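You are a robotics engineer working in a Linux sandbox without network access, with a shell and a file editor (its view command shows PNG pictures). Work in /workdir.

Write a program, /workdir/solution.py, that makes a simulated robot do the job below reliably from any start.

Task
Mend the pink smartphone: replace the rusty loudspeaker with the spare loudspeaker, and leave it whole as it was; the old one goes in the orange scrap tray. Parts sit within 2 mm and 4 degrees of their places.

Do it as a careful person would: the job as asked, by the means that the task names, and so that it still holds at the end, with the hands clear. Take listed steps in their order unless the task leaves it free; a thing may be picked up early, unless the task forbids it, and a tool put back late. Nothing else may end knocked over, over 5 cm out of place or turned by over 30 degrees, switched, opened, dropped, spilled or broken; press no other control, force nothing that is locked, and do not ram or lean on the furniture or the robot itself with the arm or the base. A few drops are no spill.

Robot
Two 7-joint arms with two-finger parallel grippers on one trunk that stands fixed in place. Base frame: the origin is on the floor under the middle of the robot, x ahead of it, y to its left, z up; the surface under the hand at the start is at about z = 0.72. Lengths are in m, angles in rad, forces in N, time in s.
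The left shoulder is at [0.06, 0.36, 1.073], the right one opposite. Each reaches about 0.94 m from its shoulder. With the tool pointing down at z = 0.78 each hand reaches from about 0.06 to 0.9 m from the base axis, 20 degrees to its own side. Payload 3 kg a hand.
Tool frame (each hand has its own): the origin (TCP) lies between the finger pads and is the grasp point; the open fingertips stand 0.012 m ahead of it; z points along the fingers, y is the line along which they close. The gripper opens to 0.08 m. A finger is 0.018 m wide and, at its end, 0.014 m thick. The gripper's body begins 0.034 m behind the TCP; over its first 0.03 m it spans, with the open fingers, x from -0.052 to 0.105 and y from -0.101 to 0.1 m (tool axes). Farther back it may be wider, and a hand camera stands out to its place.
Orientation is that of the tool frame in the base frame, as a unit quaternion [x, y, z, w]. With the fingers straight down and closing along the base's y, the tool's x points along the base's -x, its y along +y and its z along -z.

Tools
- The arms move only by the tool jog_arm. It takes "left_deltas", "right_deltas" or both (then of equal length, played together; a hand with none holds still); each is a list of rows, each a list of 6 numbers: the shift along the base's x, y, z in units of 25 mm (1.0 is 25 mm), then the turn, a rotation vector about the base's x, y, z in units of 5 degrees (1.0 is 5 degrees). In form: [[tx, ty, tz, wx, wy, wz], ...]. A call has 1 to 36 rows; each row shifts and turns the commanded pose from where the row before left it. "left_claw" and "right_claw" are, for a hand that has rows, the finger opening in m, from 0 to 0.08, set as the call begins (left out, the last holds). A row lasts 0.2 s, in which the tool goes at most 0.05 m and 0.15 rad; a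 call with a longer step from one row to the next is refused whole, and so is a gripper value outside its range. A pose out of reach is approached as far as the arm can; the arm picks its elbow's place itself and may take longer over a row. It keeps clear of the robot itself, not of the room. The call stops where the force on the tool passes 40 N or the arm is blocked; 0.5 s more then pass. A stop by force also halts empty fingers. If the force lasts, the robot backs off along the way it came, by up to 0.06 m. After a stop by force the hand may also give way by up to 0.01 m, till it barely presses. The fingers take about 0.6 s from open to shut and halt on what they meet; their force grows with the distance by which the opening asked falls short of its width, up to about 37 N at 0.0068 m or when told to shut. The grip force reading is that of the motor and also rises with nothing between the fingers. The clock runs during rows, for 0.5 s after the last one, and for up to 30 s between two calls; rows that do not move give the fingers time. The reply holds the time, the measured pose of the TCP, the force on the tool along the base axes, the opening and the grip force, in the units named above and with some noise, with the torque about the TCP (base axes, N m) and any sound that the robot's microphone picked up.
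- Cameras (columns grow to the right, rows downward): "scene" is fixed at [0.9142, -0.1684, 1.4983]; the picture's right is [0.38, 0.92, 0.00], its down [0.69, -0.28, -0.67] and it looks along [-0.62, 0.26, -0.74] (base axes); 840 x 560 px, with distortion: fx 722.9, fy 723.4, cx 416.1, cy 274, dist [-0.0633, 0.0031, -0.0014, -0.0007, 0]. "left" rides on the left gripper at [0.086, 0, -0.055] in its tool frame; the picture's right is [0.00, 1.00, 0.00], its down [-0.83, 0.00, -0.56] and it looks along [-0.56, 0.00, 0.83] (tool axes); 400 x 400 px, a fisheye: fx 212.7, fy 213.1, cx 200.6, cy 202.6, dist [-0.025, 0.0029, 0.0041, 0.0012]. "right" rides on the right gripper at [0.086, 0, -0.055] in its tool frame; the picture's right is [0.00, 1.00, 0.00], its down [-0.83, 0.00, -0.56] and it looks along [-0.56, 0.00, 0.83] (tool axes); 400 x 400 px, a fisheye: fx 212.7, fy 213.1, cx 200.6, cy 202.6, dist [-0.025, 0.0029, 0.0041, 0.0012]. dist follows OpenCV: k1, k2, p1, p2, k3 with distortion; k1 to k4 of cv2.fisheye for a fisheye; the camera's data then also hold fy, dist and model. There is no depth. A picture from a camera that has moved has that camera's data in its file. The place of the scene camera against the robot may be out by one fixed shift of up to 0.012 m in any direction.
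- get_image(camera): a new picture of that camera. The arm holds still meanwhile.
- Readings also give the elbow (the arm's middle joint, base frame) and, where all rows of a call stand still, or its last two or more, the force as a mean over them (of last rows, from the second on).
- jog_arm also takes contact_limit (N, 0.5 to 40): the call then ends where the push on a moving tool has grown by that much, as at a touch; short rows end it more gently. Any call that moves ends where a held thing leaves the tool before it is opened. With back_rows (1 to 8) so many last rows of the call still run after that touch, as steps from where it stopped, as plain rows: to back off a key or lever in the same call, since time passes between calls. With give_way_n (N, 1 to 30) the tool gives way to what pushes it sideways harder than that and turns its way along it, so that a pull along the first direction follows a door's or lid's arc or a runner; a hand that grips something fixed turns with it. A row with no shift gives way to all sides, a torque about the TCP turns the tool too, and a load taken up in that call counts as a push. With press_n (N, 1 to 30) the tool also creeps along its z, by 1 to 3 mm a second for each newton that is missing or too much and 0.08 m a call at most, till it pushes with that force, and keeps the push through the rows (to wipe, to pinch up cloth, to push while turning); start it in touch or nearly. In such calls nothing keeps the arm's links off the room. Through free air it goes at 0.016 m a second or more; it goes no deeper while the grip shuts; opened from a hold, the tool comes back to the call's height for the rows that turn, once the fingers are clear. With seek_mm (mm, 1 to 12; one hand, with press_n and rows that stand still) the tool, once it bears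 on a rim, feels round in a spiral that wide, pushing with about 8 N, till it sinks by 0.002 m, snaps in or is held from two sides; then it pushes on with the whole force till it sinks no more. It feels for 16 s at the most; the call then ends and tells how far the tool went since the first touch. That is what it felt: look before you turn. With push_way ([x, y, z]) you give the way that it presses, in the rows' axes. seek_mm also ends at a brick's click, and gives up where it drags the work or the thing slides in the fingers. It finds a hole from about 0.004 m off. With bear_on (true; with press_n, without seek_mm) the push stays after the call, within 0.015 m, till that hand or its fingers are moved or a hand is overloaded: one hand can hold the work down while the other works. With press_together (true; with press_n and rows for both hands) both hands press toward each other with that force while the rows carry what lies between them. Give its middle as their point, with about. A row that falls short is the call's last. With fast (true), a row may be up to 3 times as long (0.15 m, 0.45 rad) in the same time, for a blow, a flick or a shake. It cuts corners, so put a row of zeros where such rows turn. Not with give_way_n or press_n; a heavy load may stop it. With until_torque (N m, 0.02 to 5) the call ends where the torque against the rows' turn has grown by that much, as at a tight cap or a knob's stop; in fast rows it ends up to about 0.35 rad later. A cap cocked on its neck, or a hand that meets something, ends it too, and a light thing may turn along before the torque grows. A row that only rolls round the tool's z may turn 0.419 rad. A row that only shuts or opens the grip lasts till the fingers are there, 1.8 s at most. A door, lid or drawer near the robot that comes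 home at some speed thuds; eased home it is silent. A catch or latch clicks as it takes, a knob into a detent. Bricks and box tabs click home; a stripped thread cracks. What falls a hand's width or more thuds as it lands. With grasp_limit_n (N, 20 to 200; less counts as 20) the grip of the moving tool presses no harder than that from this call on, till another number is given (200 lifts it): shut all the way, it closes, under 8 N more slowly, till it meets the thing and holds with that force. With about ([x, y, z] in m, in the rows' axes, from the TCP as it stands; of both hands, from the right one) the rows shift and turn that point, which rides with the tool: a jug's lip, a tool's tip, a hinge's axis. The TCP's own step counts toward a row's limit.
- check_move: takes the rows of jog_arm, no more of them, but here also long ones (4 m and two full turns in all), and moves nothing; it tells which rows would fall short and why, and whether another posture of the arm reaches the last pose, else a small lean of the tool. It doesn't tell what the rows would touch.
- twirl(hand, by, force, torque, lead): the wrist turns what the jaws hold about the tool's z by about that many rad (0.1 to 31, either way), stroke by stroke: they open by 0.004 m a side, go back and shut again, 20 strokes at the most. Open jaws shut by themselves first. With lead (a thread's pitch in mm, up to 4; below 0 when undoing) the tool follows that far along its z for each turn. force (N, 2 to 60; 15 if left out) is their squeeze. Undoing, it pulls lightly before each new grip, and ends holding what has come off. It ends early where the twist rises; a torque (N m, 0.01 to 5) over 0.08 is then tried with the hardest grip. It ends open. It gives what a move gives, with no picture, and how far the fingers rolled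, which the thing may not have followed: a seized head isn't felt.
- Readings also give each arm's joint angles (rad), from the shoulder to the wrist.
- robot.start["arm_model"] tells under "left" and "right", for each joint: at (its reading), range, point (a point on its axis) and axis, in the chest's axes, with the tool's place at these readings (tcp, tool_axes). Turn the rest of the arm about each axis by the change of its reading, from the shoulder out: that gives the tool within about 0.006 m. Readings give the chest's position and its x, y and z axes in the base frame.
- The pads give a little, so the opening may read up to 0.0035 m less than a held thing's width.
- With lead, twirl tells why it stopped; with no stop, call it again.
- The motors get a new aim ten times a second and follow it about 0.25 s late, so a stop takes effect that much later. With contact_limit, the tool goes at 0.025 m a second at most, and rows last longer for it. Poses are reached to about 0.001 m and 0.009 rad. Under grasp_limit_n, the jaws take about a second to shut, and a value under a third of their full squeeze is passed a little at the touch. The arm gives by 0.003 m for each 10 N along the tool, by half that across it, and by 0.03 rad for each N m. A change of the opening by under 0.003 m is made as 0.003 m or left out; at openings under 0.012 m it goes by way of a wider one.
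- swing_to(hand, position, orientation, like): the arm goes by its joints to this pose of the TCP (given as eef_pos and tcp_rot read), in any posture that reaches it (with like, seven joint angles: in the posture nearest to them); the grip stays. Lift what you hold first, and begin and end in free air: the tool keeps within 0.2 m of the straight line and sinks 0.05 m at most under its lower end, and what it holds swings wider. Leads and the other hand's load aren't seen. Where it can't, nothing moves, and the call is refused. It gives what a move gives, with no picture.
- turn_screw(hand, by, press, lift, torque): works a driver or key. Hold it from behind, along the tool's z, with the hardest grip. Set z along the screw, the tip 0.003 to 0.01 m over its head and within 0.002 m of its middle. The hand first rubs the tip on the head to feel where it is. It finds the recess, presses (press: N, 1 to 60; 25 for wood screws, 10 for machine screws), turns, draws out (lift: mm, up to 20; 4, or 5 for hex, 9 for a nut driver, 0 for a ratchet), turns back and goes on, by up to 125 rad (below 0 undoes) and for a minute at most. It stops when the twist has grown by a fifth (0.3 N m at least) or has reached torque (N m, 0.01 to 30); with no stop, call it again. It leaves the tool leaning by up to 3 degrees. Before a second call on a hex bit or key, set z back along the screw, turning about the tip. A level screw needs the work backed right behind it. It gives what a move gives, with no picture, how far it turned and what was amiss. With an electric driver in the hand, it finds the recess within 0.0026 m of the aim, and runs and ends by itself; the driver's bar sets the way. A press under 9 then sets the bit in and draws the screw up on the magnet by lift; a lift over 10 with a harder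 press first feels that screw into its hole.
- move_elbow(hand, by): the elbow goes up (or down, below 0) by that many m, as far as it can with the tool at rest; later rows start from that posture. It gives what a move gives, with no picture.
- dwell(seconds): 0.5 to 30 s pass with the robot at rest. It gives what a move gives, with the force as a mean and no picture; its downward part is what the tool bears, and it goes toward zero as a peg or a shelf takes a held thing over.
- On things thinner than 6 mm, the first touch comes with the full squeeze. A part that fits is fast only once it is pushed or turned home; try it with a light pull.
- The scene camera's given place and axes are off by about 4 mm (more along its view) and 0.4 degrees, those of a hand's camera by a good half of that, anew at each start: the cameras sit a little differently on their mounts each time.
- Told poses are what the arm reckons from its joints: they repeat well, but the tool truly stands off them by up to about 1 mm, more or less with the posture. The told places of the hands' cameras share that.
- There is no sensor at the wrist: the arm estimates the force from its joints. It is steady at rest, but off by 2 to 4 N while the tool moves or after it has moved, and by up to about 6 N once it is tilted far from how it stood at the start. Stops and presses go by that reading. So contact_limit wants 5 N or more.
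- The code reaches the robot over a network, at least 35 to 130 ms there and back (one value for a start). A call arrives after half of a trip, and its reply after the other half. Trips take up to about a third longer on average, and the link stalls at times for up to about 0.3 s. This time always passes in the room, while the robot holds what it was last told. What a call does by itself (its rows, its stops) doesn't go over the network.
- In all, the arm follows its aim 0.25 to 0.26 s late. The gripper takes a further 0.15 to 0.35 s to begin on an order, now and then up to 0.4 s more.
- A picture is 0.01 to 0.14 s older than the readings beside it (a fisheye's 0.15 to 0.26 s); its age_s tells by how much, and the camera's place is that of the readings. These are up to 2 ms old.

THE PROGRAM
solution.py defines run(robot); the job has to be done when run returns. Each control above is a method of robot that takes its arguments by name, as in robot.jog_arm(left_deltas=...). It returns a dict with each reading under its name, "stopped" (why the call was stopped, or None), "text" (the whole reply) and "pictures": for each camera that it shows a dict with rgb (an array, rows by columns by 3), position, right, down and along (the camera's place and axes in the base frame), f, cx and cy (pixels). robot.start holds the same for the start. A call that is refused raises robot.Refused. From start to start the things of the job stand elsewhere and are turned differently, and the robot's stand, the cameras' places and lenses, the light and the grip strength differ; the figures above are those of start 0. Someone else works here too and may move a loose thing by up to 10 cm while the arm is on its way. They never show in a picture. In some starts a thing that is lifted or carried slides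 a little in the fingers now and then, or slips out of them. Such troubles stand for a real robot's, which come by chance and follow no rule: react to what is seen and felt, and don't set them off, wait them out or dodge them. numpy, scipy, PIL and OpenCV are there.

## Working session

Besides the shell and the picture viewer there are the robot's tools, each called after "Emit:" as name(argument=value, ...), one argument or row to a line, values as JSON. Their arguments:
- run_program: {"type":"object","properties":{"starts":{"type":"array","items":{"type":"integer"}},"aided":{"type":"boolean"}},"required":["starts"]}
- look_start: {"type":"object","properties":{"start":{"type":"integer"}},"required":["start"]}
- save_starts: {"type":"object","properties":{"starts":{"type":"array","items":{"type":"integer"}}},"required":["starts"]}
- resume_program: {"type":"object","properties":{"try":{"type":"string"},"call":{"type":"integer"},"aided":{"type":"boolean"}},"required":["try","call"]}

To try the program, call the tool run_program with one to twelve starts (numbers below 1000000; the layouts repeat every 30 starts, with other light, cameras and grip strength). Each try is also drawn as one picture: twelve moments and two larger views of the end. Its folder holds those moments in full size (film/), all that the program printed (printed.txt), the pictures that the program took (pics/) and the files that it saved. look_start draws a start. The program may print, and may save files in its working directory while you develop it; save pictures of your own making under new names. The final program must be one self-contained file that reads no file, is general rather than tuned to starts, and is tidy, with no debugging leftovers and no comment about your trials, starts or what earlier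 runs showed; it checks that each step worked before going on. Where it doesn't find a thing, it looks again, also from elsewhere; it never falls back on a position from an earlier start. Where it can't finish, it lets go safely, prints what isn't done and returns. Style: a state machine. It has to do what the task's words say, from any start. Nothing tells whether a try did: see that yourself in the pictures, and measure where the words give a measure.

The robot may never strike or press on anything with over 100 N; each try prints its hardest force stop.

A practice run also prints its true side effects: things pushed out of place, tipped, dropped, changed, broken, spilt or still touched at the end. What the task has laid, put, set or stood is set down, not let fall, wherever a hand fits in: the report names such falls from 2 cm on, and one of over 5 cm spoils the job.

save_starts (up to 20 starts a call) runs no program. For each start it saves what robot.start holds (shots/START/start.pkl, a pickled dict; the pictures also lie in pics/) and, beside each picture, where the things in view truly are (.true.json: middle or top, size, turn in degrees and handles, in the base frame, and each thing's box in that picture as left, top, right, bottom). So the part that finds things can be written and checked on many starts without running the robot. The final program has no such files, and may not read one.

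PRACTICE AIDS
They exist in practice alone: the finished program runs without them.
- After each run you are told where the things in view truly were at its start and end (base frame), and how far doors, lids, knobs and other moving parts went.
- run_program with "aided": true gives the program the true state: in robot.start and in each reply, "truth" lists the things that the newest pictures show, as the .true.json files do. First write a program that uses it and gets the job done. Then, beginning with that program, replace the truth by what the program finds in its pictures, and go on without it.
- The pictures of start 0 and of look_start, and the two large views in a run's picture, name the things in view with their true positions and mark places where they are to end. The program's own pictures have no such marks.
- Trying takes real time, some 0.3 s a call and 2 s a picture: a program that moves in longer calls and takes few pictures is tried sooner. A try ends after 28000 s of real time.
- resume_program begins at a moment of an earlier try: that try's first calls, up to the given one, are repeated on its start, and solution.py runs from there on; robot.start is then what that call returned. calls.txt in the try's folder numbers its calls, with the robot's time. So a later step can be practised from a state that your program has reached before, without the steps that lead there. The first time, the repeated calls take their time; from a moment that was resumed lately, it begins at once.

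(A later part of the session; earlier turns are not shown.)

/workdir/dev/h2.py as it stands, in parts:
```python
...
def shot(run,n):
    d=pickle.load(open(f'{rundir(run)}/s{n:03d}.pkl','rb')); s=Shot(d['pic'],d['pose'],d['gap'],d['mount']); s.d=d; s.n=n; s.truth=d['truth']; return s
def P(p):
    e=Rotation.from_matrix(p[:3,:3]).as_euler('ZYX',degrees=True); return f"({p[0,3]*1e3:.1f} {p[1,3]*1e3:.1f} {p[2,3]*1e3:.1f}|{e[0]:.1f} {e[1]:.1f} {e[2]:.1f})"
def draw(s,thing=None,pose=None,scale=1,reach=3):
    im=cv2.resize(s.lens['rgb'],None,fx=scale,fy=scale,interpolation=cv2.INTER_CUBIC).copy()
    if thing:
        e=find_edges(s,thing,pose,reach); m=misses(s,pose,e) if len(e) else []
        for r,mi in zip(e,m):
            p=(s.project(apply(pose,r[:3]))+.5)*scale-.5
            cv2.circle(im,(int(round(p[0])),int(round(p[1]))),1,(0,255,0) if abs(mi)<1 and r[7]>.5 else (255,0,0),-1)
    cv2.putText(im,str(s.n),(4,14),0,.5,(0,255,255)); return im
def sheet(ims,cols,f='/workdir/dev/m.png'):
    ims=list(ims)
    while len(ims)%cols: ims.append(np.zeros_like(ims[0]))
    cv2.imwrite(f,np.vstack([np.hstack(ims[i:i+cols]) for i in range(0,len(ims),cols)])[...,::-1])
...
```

```bash
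cd /workdir && cut -c1-260 runs/018_start5/log.txt | sed -n 1,400p
```

```text
[0 0s] == find the phone cpu 0
[7 10s]   fit phone [7] 012345 (398.8 20.2 722.6|-0.2 0.1 -0.1) d (4.8 -0.8 2.6|-0.2 0.1 -0.1) q=0.99 truth [0.4, 0.02, 0.758] 0.0 t0 
[7 10s] == calibrate cpu 1
[17 23s]   fit phone [10, 12, 14, 17] 015 (400.1 20.4 720.0|-0.0 0.0 0.0) d (1.3 0.1 0.0|0.1 0.0 0.0) q=1.00 truth [0.4, 0.02, 0.758] 0.0 t0 [ 0.6 -0.8  3.2 -3.3 -1.1 -4.7]
[30 49s]   fit phone [23, 25, 27, 30] 015 (400.1 18.6 720.0|-0.2 0.0 0.0) d (-0.1 -1.8 0.0|-0.1 0.0 0.0) q=1.00 truth [0.4, 0.02, 0.758] 0.0 t0 [-0.6  2.2  4.9 -2.5  2.9  1.7]
[30 49s] == find room cpu 2
[33 55s]   spot (0.0 320.0 0.0|-0.0 0.0 0.0)
[33 55s] == unclip the cover cpu 2
[40 67s]   fit phone [38, 40] 015 (400.0 20.5 720.0|-0.0 0.0 0.0) d (-0.0 1.9 0.0|-0.0 0.0 0.0) q=1.00 truth [0.4, 0.02, 0.758] 0.0 t0 
[43 70s]   fit phone [43] 015 (400.1 20.2 720.0|0.2 0.0 0.0) d (0.0 -0.3 0.0|0.3 0.0 0.0) q=0.91 truth [0.4, 0.02, 0.758] 0.0 t0 
[47 76s]    right align (400.1 -47.5 768.7|89.5 -19.9 0.3) err (0.1 -0.1 0.2|-0.4 0.1 0.2) F [-0.2, -0.7, 1.2] gap 0.068  
[48 78s]    right lower (400.3 -47.9 750.9|89.5 -19.9 0.2) err (-0.2 -0.3 0.5|-0.4 0.1 0.1) F [-1.2, 0.2, 0.8] gap 0.068 0.00040000000000006697 
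[54 83s]    right push (400.4 -47.7 748.6|89.7 -20.0 -0.1)  F [-0.7, -2.5, 19.5] gap 0.068 True [-0.5  0.9  0.8  2.4 -1.6  0.3  0.1]
[57 87s]   fit back cover [57] 015 (400.2 18.9 754.0|-0.1 0.0 0.0) d (0.1 -1.6 0.0|-0.0 0.0 0.0) q=1.00 truth [0.4, 0.02, 0.758] 0.0 t0 
[59 90s]    left align (400.6 21.0 778.6|-90.2 -20.0 0.2) err (-0.1 0.4 0.1|-0.1 -0.0 0.2) F [-0.8, 0.9, -0.6] gap 0.072  
[60 92s]    left lower (400.2 20.8 768.8|-90.2 -20.0 0.2) err (0.2 0.0 0.3|-0.1 -0.0 0.2) F [-0.9, -0.5, 0.3] gap 0.072 0.000300000000000078 
[64 97s]    ! jog_arm ['left_deltas'] ['heard: pop', 'stopped in row 1 (right hand): the force on the tool passed its limit at 40 N (the readings are from after the stop); the commanded pose is ']
[72 110s] == lay the cover down cpu 2
[74 118s]    left lower (401.5 340.1 734.8|-90.1 -20.0 -0.3) err (0.3 0.5 0.3|0.1 -0.0 -0.3) F [-0.8, -0.6, 2.3] gap 0.0592 0.0003991658469617576 
[76 121s] == check the laid cover cpu 2
[81 126s]   fit back cover [79, 81] 012345 (401.6 337.3 719.5|-0.2 -0.8 -0.1) d (0.1 -1.0 -2.5|-0.2 -0.8 -0.1) q=0.92 truth [0.401, 0.339, 0.724] 0.0 t0 
[81 126s]   fit back cover [79, 81] 0125 (401.6 337.4 719.5|-0.2 0.0 0.0) d (0.0 0.0 0.1|-0.0 0.0 0.0) q=0.92 truth [0.401, 0.339, 0.724] 0.0 t0 
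[81 126s] == find the tray cpu 4
[89 141s]   fit scrap tray [87, 89] 015 (370.2 198.8 720.0|179.9 0.0 0.0) d (-0.1 -0.8 0.0|3.9 0.0 0.0) q=0.99 truth [0.37, 0.2, 0.732] 0.0 t0 
[89 141s] == unclip the rusty one cpu 5
[97 156s]   fit phone [95, 97] 015 (400.3 18.6 720.0|-0.2 0.0 0.0) d (0.2 -4.8 0.0|-0.2 0.0 0.0) q=1.00 truth [0.401, 0.339, 0.724] 0.0 t0 
[100 159s]   fit phone [100] 015 (400.3 18.9 720.0|-0.0 0.0 0.0) d (0.0 0.2 0.0|0.1 0.0 0.0) q=1.00 truth [0.401, 0.339, 0.724] 0.0 t0 
[104 166s]    left align (400.8 60.6 768.3|-90.4 -20.0 -0.0) err (-0.0 0.4 -0.2|-0.2 0.0 -0.1) F [-0.8, 0.1, -1.0] gap 0.068  
[105 167s]    left lower (400.2 60.2 750.7|-90.4 -20.0 -0.0) err (0.5 -0.2 0.0|-0.2 0.0 -0.1) F [-0.2, 0.6, 0.0] gap 0.068 0.000200000000000089 
[111 172s]    left push (400.2 60.4 748.9|-90.4 -20.0 -0.0)  F [-1.6, 2.1, 18.0] gap 0.068 True [-0.9  1.4  1.1  2.4 -1.8  0.8 -0. ]
[114 176s]   fit rusty loudspeaker [114] 015 (399.7 -30.6 754.0|-0.5 0.0 0.0) d (-0.5 0.7 0.0|-0.3 0.0 0.0) q=1.00 truth [0.4, -0.03, 0.757] 0.0 t0 
[118 181s]    right align (399.8 -29.8 777.9|89.5 0.0 0.2) err (0.8 -0.1 -0.6|0.0 0.0 0.2) F [-0.4, -1.3, 0.7] gap 0.062  
[119 183s]    right lower (399.0 -29.6 768.7|89.6 0.0 0.2) err (1.0 0.7 0.2|0.1 0.0 0.2) F [-0.7, -0.4, 1.6] gap 0.062 0.000200000000000089 
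[122 186s]    ! jog_arm ['right_deltas'] ['heard: pop']
[130 200s] == scrap the rusty one cpu 5
[132 203s]   fit scrap tray [132] 015 (370.1 201.0 720.0|-179.8 0.0 0.0) d (0.1 -2.2 0.0|0.3 0.0 0.0) q=0.85 truth [0.37, 0.2, 0.732] 0.0 t0 
[134 207s]    right lower (370.3 199.8 739.2|90.0 0.0 0.2) err (0.2 -0.1 0.2|0.1 0.0 0.2) F [-0.3, -0.1, 2.2] gap 0.0488 0.00019999999999997797 
[136 211s] == check the tray cpu 5
[141 216s]   fit rusty loudspeaker [139, 141] 012345 (369.4 199.8 720.8|0.3 -0.4 -2.6) d (0.4 0.7 -1.2|0.3 -0.4 -2.6) q=0.87 truth [0.37, 0.2, 0.727] 0.0 t0 
[141 216s]   fit rusty loudspeaker [139, 141] 0125 (369.4 199.9 721.2|0.1 0.0 0.0) d (0.0 0.2 0.5|-0.2 0.0 0.0) q=0.91 truth [0.37, 0.2, 0.727] 0.0 t0 
[145 220s]   fit scrap tray [143, 145] 015 (370.0 200.4 720.0|-180.0 0.0 0.0) d (0.3 -1.5 0.0|4.0 0.0 0.0) q=0.87 truth [0.37, 0.2, 0.732] 0.0 t0 
[145 220s] == measure for the spare cpu 7
[150 225s]   fit phone [148, 150] 015 (399.7 19.8 720.0|-0.3 0.0 0.0) d (-0.6 4.2 0.0|-0.3 0.0 0.0) q=1.00 truth [0.401, 0.339, 0.724] 0.0 t0 
[150 225s] == fetch the spare cpu 7
[158 239s]   fit spare loudspeaker [156, 158] 012345 (446.3 -127.2 726.9|-7.5 0.1 0.1) d (0.2 1.7 -3.1|0.5 0.1 0.1) q=0.98 truth [0.446, -0.127, 0.731] -8.0 t0 
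[158 239s]   fit spare loudspeaker [156, 158] 0125 (446.3 -127.3 726.9|-7.5 0.0 0.0) d (0.0 -0.0 -0.0|-0.0 0.0 0.0) q=0.98 truth [0.446, -0.127, 0.731] -8.0 t0 
[160 241s]   fit spare loudspeaker [160] 015 (446.0 -127.0 726.9|-7.4 0.0 0.0) d (-0.4 0.2 0.0|0.0 0.0 0.0) q=0.95 truth [0.446, -0.127, 0.731] -8.0 t0 
[164 247s]    right align (446.0 -127.3 750.5|82.6 -0.0 -0.2) err (-0.3 -0.1 -0.9|0.1 -0.0 -0.2) F [-0.4, -0.4, 1.0] gap 0.0616  
[165 249s]    right lower (445.7 -126.9 742.1|82.6 -0.0 -0.2) err (0.0 0.3 0.7|0.1 -0.0 -0.2) F [-0.6, -0.4, 0.2] gap 0.0616 0.0007090664844016104 
[166 251s] == bring the spare cpu 10
[168 254s] == line the spare up cpu 10
[169 254s]   fit phone [169] 015 (399.7 19.7 720.0|-0.1 0.0 0.0) d (0.1 -0.0 0.0|0.2 0.0 0.0) q=1.00 truth [0.401, 0.339, 0.724] 0.0 t0 
[169 254s] == insert the spare cpu 10
[170 254s]   fit spare loudspeaker [170] 1 (399.3 -29.4 765.6|-0.4 0.1 0.2) d (0.0 -0.2 0.0|-0.0 0.0 -0.0) q=0.80 truth [0.399, -0.029, 0.77] 0.0 t0 
[172 257s]    right align (399.6 -29.9 774.4|89.8 -0.1 0.1) err (0.2 0.0 0.2|-0.1 -0.1 0.1) F [-0.4, -0.9, 0.8] gap 0.0488  
[183 266s]    right push (400.0 -29.5 768.7|89.7 -0.3 -0.2)  F [-0.9, -6.6, 31.5] gap 0.0488 True [-0.4  0.9  1.   2.3 -1.3  0.8  0.1]
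[186 270s] == press the spare cpu 10
[192 276s]   fit spare loudspeaker [190, 192] 012345 (399.3 -29.6 754.0|0.3 1.4 5.7) d (-0.6 0.5 -0.0|0.3 1.4 5.7) q=0.93 truth [0.399, -0.03, 0.758] 0.0 t0 
[192 276s]   fit spare loudspeaker [190, 192] 0125 (399.4 -30.2 754.6|-0.0 0.0 0.0) d (0.1 -0.6 0.6|-0.3 0.0 0.0) q=0.89 truth [0.399, -0.03, 0.758] 0.0 t0 
[194 282s]    right align (398.9 -30.1 777.6|89.8 0.2 -0.0) err (0.1 0.5 0.1|-0.1 0.2 -0.0) F [-2.0, -0.2, 0.9] gap 0.0  
[205 291s]    ! jog_arm ['right_deltas'] ['heard: snap']
[205 291s]    right push (398.9 -30.3 771.9|89.8 0.1 -0.2)  F [-6.5, -9.9, 32.7] gap 0.0 True [-0.4  0.9  1.   2.3 -1.3  0.8  0.1]
[207 294s] == inspect the spare cpu 11
[214 301s]   fit phone [212, 214] 015 (399.8 20.1 720.0|-0.3 0.0 0.0) d (0.1 3.3 0.0|-0.3 0.0 0.0) q=0.99 truth [0.401, 0.339, 0.724] 0.0 t0 
[218 304s]   fit spare loudspeaker [216, 218] 012345 (399.4 -29.4 752.6|0.1 0.8 6.3) d (0.0 0.8 -1.4|0.1 0.8 6.3) q=0.98 truth [0.399, -0.03, 0.757] 0.0 t0 
[218 304s]   fit spare loudspeaker [216, 218] 0125 (399.5 -30.1 753.2|-0.2 0.0 0.0) d (0.1 -0.7 0.7|-0.3 0.0 0.0) q=0.92 truth [0.399, -0.03, 0.757] 0.0 t0 
[218 304s] == measure for the cover cpu 13
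[220 309s]    ! swing_to [] ['stopped (right hand): the force on the tool passed its limit at 40 N (the readings are from after the stop); the commanded pose is now the m']
measure for the cover: the right arm was stopped in a swing
[220 309s] == measure for the cover cpu 13
[228 323s]   fit phone [226, 228] 015 (399.8 18.5 720.0|-0.5 0.0 0.0) d (-0.0 -4.6 0.0|-0.5 0.0 0.0) q=1.00 truth [0.401, 0.339, 0.724] 0.0 t0 
[228 323s] == fetch the cover cpu 13
[233 328s]   fit back cover [231, 233] 012345 (401.7 337.9 719.5|-0.2 -0.6 -0.3) d (0.1 -1.5 -2.5|-0.2 -0.6 -0.3) q=0.97 truth [0.401, 0.339, 0.724] 0.0 t0 
[233 328s]   fit back cover [231, 233] 0125 (401.7 337.9 719.6|-0.3 0.0 0.0) d (0.0 0.0 0.1|-0.0 0.0 0.0) q=0.97 truth [0.401, 0.339, 0.724] 0.0 t0 
[235 331s]   fit back cover [235] 015 (401.4 338.0 720.0|-0.3 0.0 0.0) d (-0.2 0.1 0.0|-0.0 0.0 0.0) q=1.00 truth [0.401, 0.339, 0.724] 0.0 t0 
[237 335s]    left align (401.7 338.2 744.3|-90.3 -0.2 0.0) err (-0.2 0.3 -0.2|-0.1 -0.2 0.0) F [0.2, -0.7, 0.1] gap 0.072  
[238 336s]    left lower (401.4 338.3 734.4|-90.4 -0.1 0.1) err (-0.3 -0.0 -0.1|-0.1 -0.1 0.1) F [-0.4, -0.5, 0.3] gap 0.072 -9.999999999987796e-05 
[239 339s] == bring the cover cpu 15
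[241 344s] == line the cover up cpu 15
[242 344s]   fit phone [242] 015 (399.7 18.9 720.0|-0.3 0.0 0.0) d (-0.1 0.4 0.0|0.1 0.0 0.0) q=1.00 truth [0.399, 0.019, 0.77] -1.0 t0 
[242 344s] == insert the cover cpu 15
[243 344s]   fit back cover [243] 012345 (397.8 17.7 766.7|-0.7 -10.6 0.0) d (-1.8 0.3 0.6|-0.0 -10.8 0.0) q=0.89 truth [0.399, 0.019, 0.77] -1.0 t0 
[247 349s]    left align (404.7 18.4 772.4|-90.2 0.3 -10.7) err (0.5 0.6 0.2|0.2 0.3 0.1) F [0.4, 0.1, 6.2] gap 0.0592  
[256 356s]    left push (404.2 18.5 771.3|-90.1 -0.0 -9.6)  F [-5.5, 8.1, 38.0] gap 0.0592 True [-0.6  1.4  1.3  2.2 -1.4  1.3 -0. ]
[259 361s] == press the cover cpu 15
[265 367s]   fit back cover [263, 265] 012345 (402.3 17.8 755.5|-0.2 0.5 -0.2) d (0.1 -0.8 1.5|-0.2 0.5 -0.2) q=1.00 truth [0.402, 0.019, 0.759] 0.0 t1 
[265 367s]   fit back cover [263, 265] 0125 (402.3 17.9 755.6|-0.2 0.0 0.0) d (-0.0 0.0 0.1|0.0 0.0 0.0) q=1.00 truth [0.402, 0.019, 0.759] 0.0 t1 
[267 374s]    left align (402.2 18.0 778.9|-90.0 0.2 0.0) err (-0.1 -0.1 -0.1|0.2 0.2 0.0) F [0.9, -0.3, -0.4] gap 0.0  
[270 377s]    ! jog_arm ['left_deltas'] ['stopped in row 1 (left hand): the force on the tool passed its limit at 40 N (the readings are from after the stop); the commanded pose is n']
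[270 377s]    left push (402.3 18.0 775.8|-90.0 0.1 -0.1)  F [-0.5, -1.8, -1.3] gap 0.0 True [-0.6  1.3  1.3  2.3 -1.6  1.2  0.1]
[272 379s]    left align (401.8 20.9 779.0|-90.0 0.1 -0.1) err (-0.0 -0.5 0.0|0.2 0.1 -0.1) F [-0.4, -0.5, -1.4] gap 0.0  
[281 386s]    ! jog_arm ['left_deltas'] ['heard: snap']
[281 386s]    left push (402.0 21.3 773.7|-89.8 0.2 0.0)  F [-1.6, 5.7, 20.9] gap 0.0 True [-0.6  1.3  1.3  2.3 -1.6  1.2  0.1]
[283 389s] == inspect the cover cpu 17
[290 396s]   fit phone [288, 290] 015 (399.3 18.9 720.0|-0.4 0.0 0.0) d (-0.5 -3.0 0.0|-0.4 0.0 0.0) q=0.99 truth [0.4, 0.02, 0.758] 0.0 t0 
[294 399s]   fit back cover [292, 294] 012345 (399.8 19.0 753.8|-0.4 -0.1 -0.3) d (-0.5 -0.9 -0.2|-0.4 -0.1 -0.3) q=1.00 truth [0.4, 0.02, 0.758] 0.0 t0 
[294 399s]   fit back cover [292, 294] 0125 (399.8 18.9 753.9|-0.5 0.0 0.0) d (0.0 -0.0 0.0|-0.0 0.0 0.0) q=1.00 truth [0.4, 0.02, 0.758] 0.0 t0 
[294 399s] == clear the hands cpu 19
Done: the spare is in, the cover is on and the rusty loudspeaker lies in the tray.
```

```bash
cd /workdir && ls runs/018_start5 runs/018_start5/film; head -c 1500 runs/018_start5/calls.txt; cat dev/base.py | head -80
```

```text
runs/018_start5:
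calls.txt
film
film.png
log.txt
pics
printed.txt
s004.pkl
s007.pkl
s010.pkl
s012.pkl
s014.pkl
s017.pkl
s023.pkl
s025.pkl
s027.pkl
s030.pkl
s033.pkl
s038.pkl
s040.pkl
s043.pkl
s057.pkl
s079.pkl
s081.pkl
s084.pkl
s087.pkl
s089.pkl
s095.pkl
s097.pkl
s100.pkl
s114.pkl
s132.pkl
s139.pkl
s141.pkl
s143.pkl
s145.pkl
s148.pkl
s150.pkl
s153.pkl
s156.pkl
s158.pkl
s160.pkl
s169.pkl
s170.pkl
s190.pkl
s192.pkl
s212.pkl
s214.pkl
s216.pkl
s218.pkl
s226.pkl
s228.pkl
s231.pkl
s233.pkl
s235.pkl
s242.pkl
s243.pkl
s263.pkl
s265.pkl
s288.pkl
s290.pkl
s292.pkl
s294.pkl
solution.py

runs/018_start5/film:
00_0s.png
01_28s.png
02_55s.png
03_78s.png
04_100s.png
05_121s.png
06_155s.png
07_183s.png
08_226s.png
09_280s.png
10_335s.png
11_407s.png
1 3.5 s swing_to
2 4.5 s jog_arm
3 6.0 s jog_arm
4 6.2 s get_image
5 8.4 s jog_arm
6 10.0 s jog_arm
7 10.1 s get_image
8 12.9 s jog_arm
9 14.1 s jog_arm
10 14.2 s get_image
11 17.2 s jog_arm
12 17.3 s get_image
13 20.7 s jog_arm
14 20.8 s get_image
15 22.0 s jog_arm
16 23.3 s jog_arm
17 23.4 s get_image
18 25.1 s jog_arm
19 28.0 s swing_to
20 32.7 s swing_to
21 38.4 s jog_arm
22 40.1 s jog_arm
23 40.2 s get_image
24 43.2 s jog_arm
25 43.3 s get_image
26 46.7 s jog_arm
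27 46.8 s get_image
28 48.1 s jog_arm
29 49.3 s jog_arm
30 49.4 s get_image
31 51.4 s jog_arm
32 55.0 s jog_arm
33 55.1 s get_image
34 57.5 s swing_to
35 61.6 s swing_to
36 63.8 s jog_arm
37 65.4 s jog_arm
38 65.5 s get_image
39 66.9 s jog_arm
40 67.0 s get_image
41 68.7 s jog_arm
42 69.9 s jog_arm
43 70.0 s get_image
44 72.3 s jog_arm
45 74.1 s jog_arm
46 75.2 s jog_arm
47 76.1 s jog_arm
48 78.0 s jog_arm
49 79.0 s jog_arm
50 79.8 s jog_arm
51 80.6 s jog_arm
52 81.4 s jog_arm
53 82.2 s jog_arm
54 83.1 s jog_arm
55 84.9 s jog_arm
56 86.7 s jog_arm
57 86.8 s get_image
58 89.0 s jog_arm
59 90.4 s jog_arm
60 91.8 s jog_arm
61 94.0 s jog_arm
62 94.9 s jog_arm
63 95.7 s jog_arm
64 96.7 s jog_arm
65 97.9 s jog_arm
66 98.9 s jog_arm
67 99.9 s jog_arm
68 102.0 s jog_arm
69 103.4 s jog_arm
70 105.2 s jog_arm
71 106.2 s jog_arm
72 110.0 s swing_to
73 114.2 s jog_arm
74 117.5 s jog_arm
75 119.7 s jog_arm
76 121.1 s jog_arm
77 123.1 s jog_arm
78 124.7 s jog_arm
79 124.8 s get_image
80 126.2 s jog_arm
81 126.3 s get_image
82import numpy as np, pickle, cv2
from scipy.spatial.transform import Rotation as Rot
np.set_printoptions(suppress=True)
DOWN=np.diag([-1.,1.,-1.])
def down(yaw_deg, pitch=0):
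    return Rot.from_euler('z',yaw_deg,degrees=True).as_matrix()@Rot.from_euler('y',pitch,degrees=True).as_matrix()@DOWN
class X:
    def __init__(s,robot):
        s.r=robot; s.last=robot.start; s.n=0; s.truth={}; s.up(robot.start)
    def up(s,rep):
        if 'left_eef_pos' in rep or 'right_eef_pos' in rep:
            s.last={**s.last,**rep}
        for t in rep.get('truth',[]) or []:
            if isinstance(t,dict) and 'centre' in t: s.truth[t['name']]=t
        return rep
    def pose(s,h):
        return np.array(s.last[h+'_eef_pos']),Rot.from_quat(s.last[h+'_tcp_rot']).as_matrix()
    def show(s,h,tag,rep):
        p,R=s.pose(h)
        e=Rot.from_matrix(R@DOWN.T).as_euler('ZYX',degrees=True)
        extra=[l for l in rep['text'].split('\n') if not l.startswith(("left joints","right joints",'left_','right_','chest','time'))]
        print(f"{tag:14s} t={s.last['time']:.1f} p={p} e={e.round(2)} F={s.last[h+'_force']} T={s.last[h+'_torque']} gap={s.last[h+'_finger_gap']} g={s.last[h+'_gripper_force']} stop={rep['stopped']} {extra}")
    def move(s,h,pos,R=None,step=0.04,turn=0.14,tag='move',hold=0,**kw):
        p,R0=s.pose(h)
        if R is None: R=R0
        d=np.array(pos)-p; w=Rot.from_matrix(R@R0.T).as_rotvec()
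        n=max(1,int(np.ceil(max(np.linalg.norm(d)/step,np.linalg.norm(w)/turn))))
        row=list(d/n/0.025)+list(np.degrees(w)/n/5)
        rows=[row]*n+[[0]*6]*hold
        while rows:
            rep=s.up(s.r.jog_arm(**{h+'_deltas':rows[:36]},**kw)); rows=rows[36:]
            if rep['stopped']: break
        s.show(h,tag,rep); return rep
    def rows(s,h,rows,tag='rows',**kw):
        rep=s.up(s.r.jog_arm(**{h+'_deltas':rows},**kw)); s.show(h,tag,rep); return rep
    def claw(s,h,g,n=4,**kw):
        return s.rows(h,[[0]*6]*n,tag='claw',**{h+'_claw':g},**kw)
    def pic(s,c,tag):
        rep=s.up(s.r.get_image(camera=c)); P=rep['pictures'][c]
        pickle.dump(dict(pic=P,last={k:v for k,v in s.last.items() if k not in('pictures','arm_model')},truth=rep.get('truth')),open(f'{tag}.pkl','wb'))
        cv2.imwrite(f'{tag}.png',P['rgb'][...,::-1]); return P
from scipy.optimize import least_squares
class Arm:
    def __init__(s,start,h):
        m=start['arm_model'][h]; s.at=np.array(m['at']); s.rng=np.array(m['range']); s.h=h
        o=np.array(start['chest position']); s.pt=np.array(m['point'])+o; s.ax=np.array(m['axis']); s.ax/=np.linalg.norm(s.ax,axis=1)[:,None]
        s.tcp=np.array(m['tcp'])+o; s.R=np.array(m['tool_axes']).T
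    def fk(s,q):
        R=np.eye(3); t=np.zeros(3); P=[];A=[]
        Qs=Rot.from_rotvec(s.ax*(np.array(q)-s.at)[:,None]).as_matrix()
        for i in range(7):
            P.append(R@s.pt[i]+t);A.append(R@s.ax[i]); Q=Qs[i]
            t=t+R@(s.pt[i]-Q@s.pt[i]); R=R@Q
        return R@s.tcp+t,R@s.R,np.array(P),np.array(A)
    def swivel(s,q):
        p,R,P,X=s.fk(q); o=P[0]; u=P[4]-o; u/=np.linalg.norm(u); up=np.array([0,0,1.])-u*u[2]; up/=np.linalg.norm(up)
        out=np.cross(up,u)*(1 if s.h=='left' else -1); e=P[3]-o
        return np.arctan2(e@out,e@up)
    def ik(s,p,R,sw):
        def f(q):
            pp,RR,_,_=s.fk(q)
            return np.r_[pp-p,0.3*Rot.from_matrix(RR@R.T).as_rotvec(),0.1*(s.swivel(q)-sw)]
        r=least_squares(f,[-0.3,1.0,0.95,2.1,-1.2,0.8,-0.2],bounds=(s.rng[:,0]+.05,s.rng[:,1]-.05))
        return r.x
def swing(x,h,p,R,sw=45):
    a=Arm(x.r.start,h); q=a.ik(np.array(p),R,np.radians(sw))
    rep=x.up(x.r.swing_to(hand=h,position=list(map(float,p)),orientation=list(Rot.from_matrix(R).as_quat()),like=list(q)))
    x.show(h,'swing',rep); print('     want',q.round(2)); post(x,h)
def post(x,h):
    q=x.last[h+'_joint angles']; print('     ',h,'q',q,'swivel',np.degrees(Arm(x.r.start,h).swivel(q)).round(1))
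```

```bash
cd /workdir && cat > dev/v1.py <<'E'
from h2 import *
for run,ns in (('018_start5',(235,242,243)),):
    ims=[]
    for n in ns:
        s=shot(run,n); print(n,P(s.hand_pose),s.d['gap'],{k:v for k,v in s.truth['pink back cover'].items()})
        ims.append(draw(s,scale=1.5))
sheet(ims,3)
E
cd dev && python3 v1.py; grep -n "insert the cover" -A6 ../runs/018_start1/log.txt | cut -c1-230; grep -n "insert the cover" -A3 ../runs/018_start[3478]/log.txt ../runs/017*/log.txt | cut -c1-230
```

```text
235 (402.5 337.5 759.1|-90.3 -0.2 0.0) 0.08 {'name': 'pink back cover', 'centre': [0.401, 0.339, 0.724], 'size': [0.132, 0.06, 0.007], 'yaw': -90.0, 'tilt': 0, 'foot_top_z': [0.72, 0.727]}
242 (399.6 17.7 780.6|-90.6 -0.0 -0.2) 0.0592 {'name': 'pink back cover', 'centre': [0.399, 0.019, 0.77], 'size': [0.132, 0.06, 0.007], 'yaw': -91.0, 'tilt': 0, 'foot_top_z': [0.766, 0.774]}
243 (399.6 17.7 780.6|-90.6 -0.0 -0.2) 0.0592 {'name': 'pink back cover', 'centre': [0.399, 0.019, 0.77], 'size': [0.132, 0.06, 0.007], 'yaw': -91.0, 'tilt': 0, 'foot_top_z': [0.766, 0.774]}
91:[240 339s] == insert the cover cpu 16
92-[241 339s]   fit back cover [241] 012345 (450.1 -28.8 763.2|-0.7 11.4 -0.0) d (1.0 1.7 -2.2|-0.2 11.3 -0.1) q=0.94 truth [0.45, -0.029, 0.765] -1.0 t0 
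93-[244 342s]    left align (444.8 -32.2 774.7|-90.4 0.1 11.1) err (0.5 -0.4 -0.3|-0.4 -0.1 -0.2) F [1.5, 1.1, 10.7] gap 0.059  
94-[250 347s]    ! jog_arm ['left_deltas'] ['heard: snap']
95-[250 347s]    left push (447.0 -32.2 767.8|-90.1 -0.2 11.1)  F [3.7, 2.7, 19.4] gap 0.0593 True [-0.4  1.2  1.2  2.1 -1.7  1.1  0.2]
96-[253 351s] == press the cover cpu 17
97-[253 351s] == inspect the cover cpu 17
../runs/018_start3/log.txt:98:[302 382s] == insert the cover cpu 17
../runs/018_start3/log.txt-99-[303 382s]   fit back cover [303] 012345 (399.8 -78.6 765.8|0.5 0.2 0.1) d (-0.0 1.4 -0.5|0.1 0.2 0.4) q=1.00 truth [0.399, -0.079, 0.77] 0.0 t0 
../runs/018_start3/log.txt-100-[306 386s]    left align (400.0 -80.4 774.5|-89.6 -0.3 -0.0) err (-0.4 -0.3 0.4|0.1 0.1 -0.2) F [-0.6, 0.8, -0.7] gap 0.059  
../runs/018_start3/log.txt-101-[313 391s]    ! jog_arm ['left_deltas'] ['heard: snap']
--
../runs/018_start4/log.txt:74:[221 305s] == insert the cover cpu 13
../runs/018_start4/log.txt-75-[222 305s]   fit back cover [222] 012345 (501.5 -30.1 765.3|-0.1 1.4 0.1) d (-0.1 1.0 -0.5|0.0 1.4 0.1) q=1.00 truth [0.502, -0.031, 0.769] 0.0 t0 
../runs/018_start4/log.txt-76-[225 309s]    left align (499.4 -30.6 774.1|-90.2 0.0 1.6) err (0.4 -0.3 0.3|-0.0 0.1 0.2) F [0.2, 0.2, 0.1] gap 0.059  
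../runs/018_start4/log.txt-77-[234 316s]    ! jog_arm ['left_deltas'] ['heard: snap']
--
../runs/018_start7/log.txt:80:[261 348s] == insert the cover cpu 15
../runs/018_start7/log.txt-81-[262 348s]   fit back cover [262] 012345 (499.1 20.2 765.6|-0.0 1.1 -0.5) d (-0.4 0.9 -0.1|0.1 1.2 -0.1) q=1.00 truth [0.499, 0.02, 0.77] 0.0 t0 
../runs/018_start7/log.txt-82-[265 351s]    left align (499.5 18.6 772.6|-90.0 0.1 1.2) err (0.4 -0.4 -0.6|-0.0 -0.1 -0.0) F [0.6, 1.9, -0.4] gap 0.0591  
../runs/018_start7/log.txt-83-[274 358s]    ! jog_arm ['left_deltas'] ['heard: snap']
--
../runs/018_start8/log.txt:74:[216 304s] == insert the cover cpu 14
../runs/018_start8/log.txt-75-[217 304s]   fit back cover [217] 012345 (450.5 70.1 765.9|-0.5 0.3 -0.5) d (0.3 1.2 0.2|-0.1 0.4 -0.1) q=1.00 truth [0.45, 0.07, 0.77] 0.0 t1 
../runs/018_start8/log.txt-76-[220 307s]    left align (449.4 68.5 773.7|-89.8 -0.1 0.6) err (0.2 -0.7 0.3|0.1 -0.1 0.2) F [0.5, 0.6, -0.9] gap 0.0594  
../runs/018_start8/log.txt-77-[228 313s]    ! jog_arm ['left_deltas'] ['heard: snap']
```

View /workdir/dev/m.png

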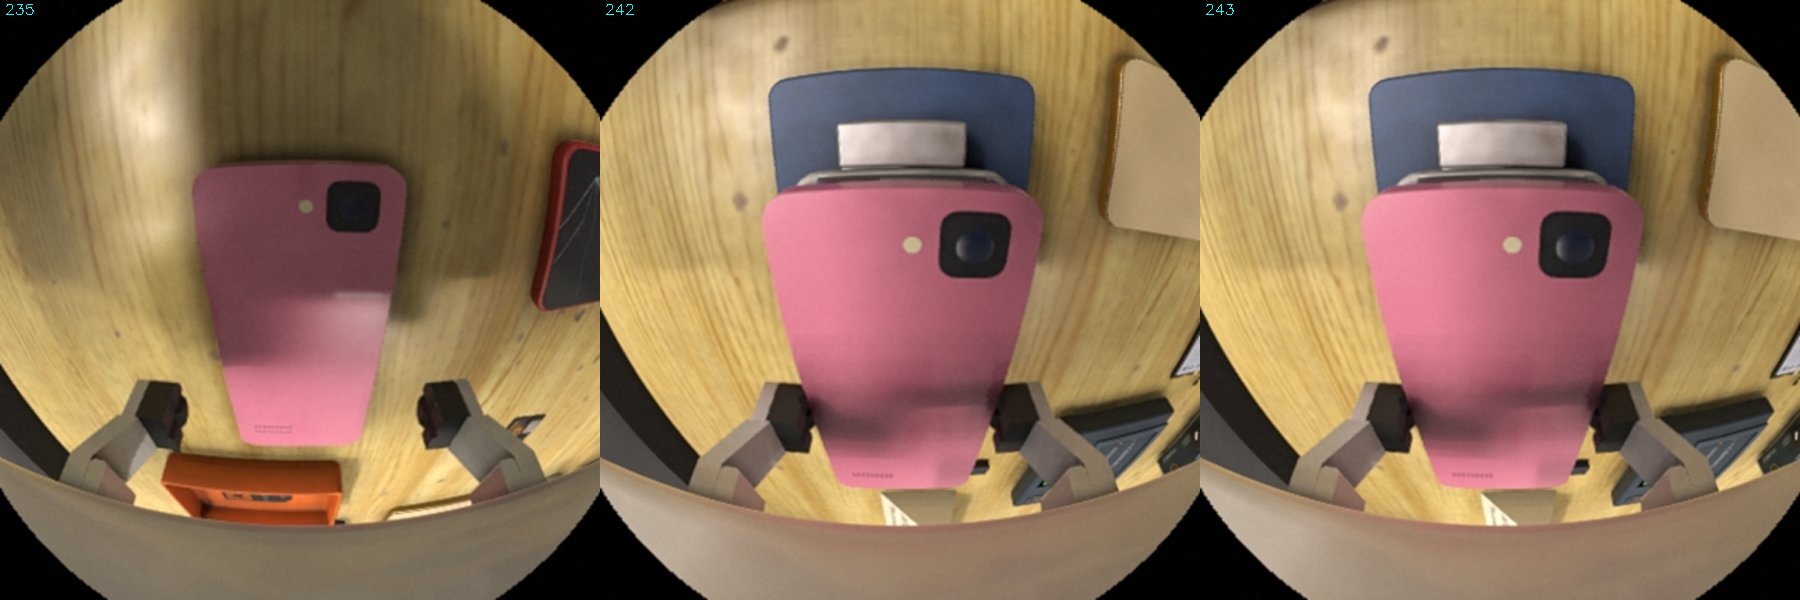

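```bash
cd /workdir && cat > dev/v1.py <<'E'
from h2 import *
import glob,re
ims=[]
for run in sorted(glob.glob('/workdir/runs/01[78]_*')):
    for f in sorted(glob.glob(run+'/s*.pkl')):
        n=int(f[-7:-4]); s=shot(run,n)
        if s.d['in_hand'] is None: continue
        st=s.d['state']
        name='pink back cover' if 'cover' in st else 'spare loudspeaker' if 'spare' in st else [k for k in s.truth if 'loudspeaker' in k and 'spare' not in k and 'rest' not in k][0]
        t=s.truth[name]; e=s.hand_pose@s.d['in_hand']
        print(run[-10:],n,st[:22].ljust(22),P(e),t['centre'],t['yaw'],t['tilt'],t['foot_top_z'])
        if 'start1' in run and st=='insert the cover': ims.append(draw(s,scale=2))
sheet(ims,1)
E
cd dev && python3 v1.py
```

```text
017_start0 135 scrap it               (469.3 149.9 765.9|0.2 0.1 -0.1) [0.469, 0.149, 0.769] -90.0 0 [0.766, 0.772]
017_start0 190 fit the spare          (499.9 -80.1 766.5|-0.4 0.2 0.1) [0.5, -0.081, 0.771] -91.0 0 [0.768, 0.774]
017_start0 433 fit the cover          (500.2 -30.4 766.4|0.4 -0.2 0.0) [0.5, -0.03, 0.771] -89.0 0 [0.767, 0.775]
018_start1 134 scrap the rusty one    (418.3 150.3 765.7|0.0 -0.2 -0.1) [0.419, 0.151, 0.768] -90.0 0 [0.765, 0.771]
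018_start1 169 line the spare up      (450.1 -80.0 765.5|0.0 -0.2 -0.1) [0.451, -0.08, 0.769] -90.0 1 [0.766, 0.773]
018_start1 170 insert the spare       (450.1 -80.0 765.5|0.0 -0.2 -0.1) [0.451, -0.08, 0.769] -90.0 1 [0.766, 0.773]
018_start1 193 line the spare up      (450.0 -80.2 765.7|0.2 -0.1 -0.1) [0.451, -0.079, 0.769] -91.0 1 [0.766, 0.772]
018_start1 194 insert the spare       (450.0 -80.2 765.7|0.2 -0.1 -0.1) [0.451, -0.079, 0.769] -91.0 1 [0.766, 0.772]
018_start1 240 line the cover up      (449.1 -30.5 765.4|-0.5 0.1 0.1) [0.45, -0.029, 0.765] -91.0 0 [0.761, 0.769]
018_start1 241 insert the cover       (449.1 -30.5 765.4|-0.5 0.1 0.1) [0.45, -0.029, 0.765] -91.0 0 [0.761, 0.769]
018_start3 132 scrap the rusty one    (370.3 99.7 765.9|0.2 -0.3 -0.2) [0.371, 0.1, 0.768] -90.0 0 [0.765, 0.771]
018_start3 168 line the spare up      (399.4 -129.6 765.8|-0.3 0.1 -0.2) [0.4, -0.129, 0.768] -91.0 1 [0.765, 0.771]
018_start3 169 insert the spare       (399.4 -129.6 765.8|-0.3 0.1 -0.2) [0.4, -0.129, 0.768] -91.0 1 [0.765, 0.771]
018_start3 252 line the spare up      (399.8 -129.6 767.8|0.4 0.0 0.0) [0.4, -0.129, 0.77] -90.0 2 [0.767, 0.773]
018_start3 253 insert the spare       (399.8 -129.6 767.8|0.4 0.0 0.0) [0.4, -0.129, 0.77] -90.0 2 [0.767, 0.773]
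018_start3 302 line the cover up      (399.8 -80.0 766.3|0.4 0.0 -0.3) [0.399, -0.079, 0.77] -90.0 0 [0.766, 0.774]
018_start3 303 insert the cover       (399.8 -80.0 766.3|0.4 0.0 -0.3) [0.399, -0.079, 0.77] -90.0 0 [0.766, 0.774]
018_start4 134 scrap the rusty one    (469.6 150.4 766.2|-0.2 -0.3 0.2) [0.469, 0.152, 0.769] -91.0 0 [0.766, 0.772]
018_start4 171 line the spare up      (500.4 -79.7 764.9|-0.3 -0.2 0.1) [0.501, -0.08, 0.768] -90.0 1 [0.765, 0.771]
018_start4 172 insert the spare       (500.4 -79.7 764.9|-0.3 -0.2 0.1) [0.501, -0.08, 0.768] -90.0 1 [0.765, 0.772]
018_start4 221 line the cover up      (501.6 -31.1 765.8|-0.2 -0.1 -0.1) [0.502, -0.031, 0.769] -90.0 0 [0.766, 0.773]
018_start4 222 insert the cover       (501.6 -31.1 765.8|-0.2 -0.1 -0.1) [0.502, -0.031, 0.769] -90.0 0 [0.766, 0.773]
018_start5 132 scrap the rusty one    (371.0 198.1 765.5|0.0 -0.2 -0.1) [0.37, 0.199, 0.768] -90.0 0 [0.765, 0.771]
018_start5 169 line the spare up      (399.3 -29.3 765.6|-0.4 0.1 0.2) [0.399, -0.029, 0.769] -90.0 0 [0.767, 0.772]
018_start5 170 insert the spare       (399.3 -29.3 765.6|-0.4 0.1 0.2) [0.399, -0.029, 0.77] -90.0 0 [0.767, 0.772]
018_start5 242 line the cover up      (399.6 17.4 766.1|-0.6 0.2 -0.0) [0.399, 0.019, 0.77] -91.0 0 [0.766, 0.774]
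018_start5 243 insert the cover       (399.6 17.4 766.1|-0.6 0.2 -0.0) [0.399, 0.019, 0.77] -91.0 0 [0.766, 0.774]
018_start7 132 scrap the rusty one    (469.9 199.7 766.5|-0.1 -0.3 0.2) [0.47, 0.2, 0.77] -90.0 0 [0.767, 0.772]
018_start7 170 line the spare up      (500.3 -30.0 766.0|-0.4 -0.2 0.0) [0.5, -0.03, 0.77] -91.0 1 [0.767, 0.773]
018_start7 171 insert the spare       (500.3 -30.0 766.0|-0.4 -0.2 0.0) [0.5, -0.03, 0.77] -91.0 1 [0.767, 0.773]
018_start7 261 line the cover up      (499.5 19.2 765.8|-0.1 -0.2 -0.3) [0.499, 0.02, 0.77] -90.0 0 [0.765, 0.774]
018_start7 262 insert the cover       (499.5 19.2 765.8|-0.1 -0.2 -0.3) [0.499, 0.02, 0.77] -90.0 0 [0.765, 0.774]
018_start8 132 scrap the rusty one    (420.8 249.3 765.7|-0.6 0.2 -0.0) [0.421, 0.25, 0.768] -90.0 0 [0.766, 0.771]
018_start8 169 line the spare up      (449.6 19.0 764.9|-0.3 -0.2 0.1) [0.449, 0.02, 0.768] -90.0 0 [0.765, 0.771]
018_start8 170 insert the spare       (449.6 19.0 764.9|-0.3 -0.2 0.1) [0.449, 0.02, 0.768] -90.0 0 [0.765, 0.771]
018_start8 216 line the cover up      (450.2 69.0 765.7|-0.4 -0.1 -0.4) [0.45, 0.07, 0.77] -90.0 1 [0.766, 0.774]
018_start8 217 insert the cover       (450.2 69.0 765.7|-0.4 -0.1 -0.4) [0.45, 0.07, 0.77] -90.0 1 [0.766, 0.774]
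```

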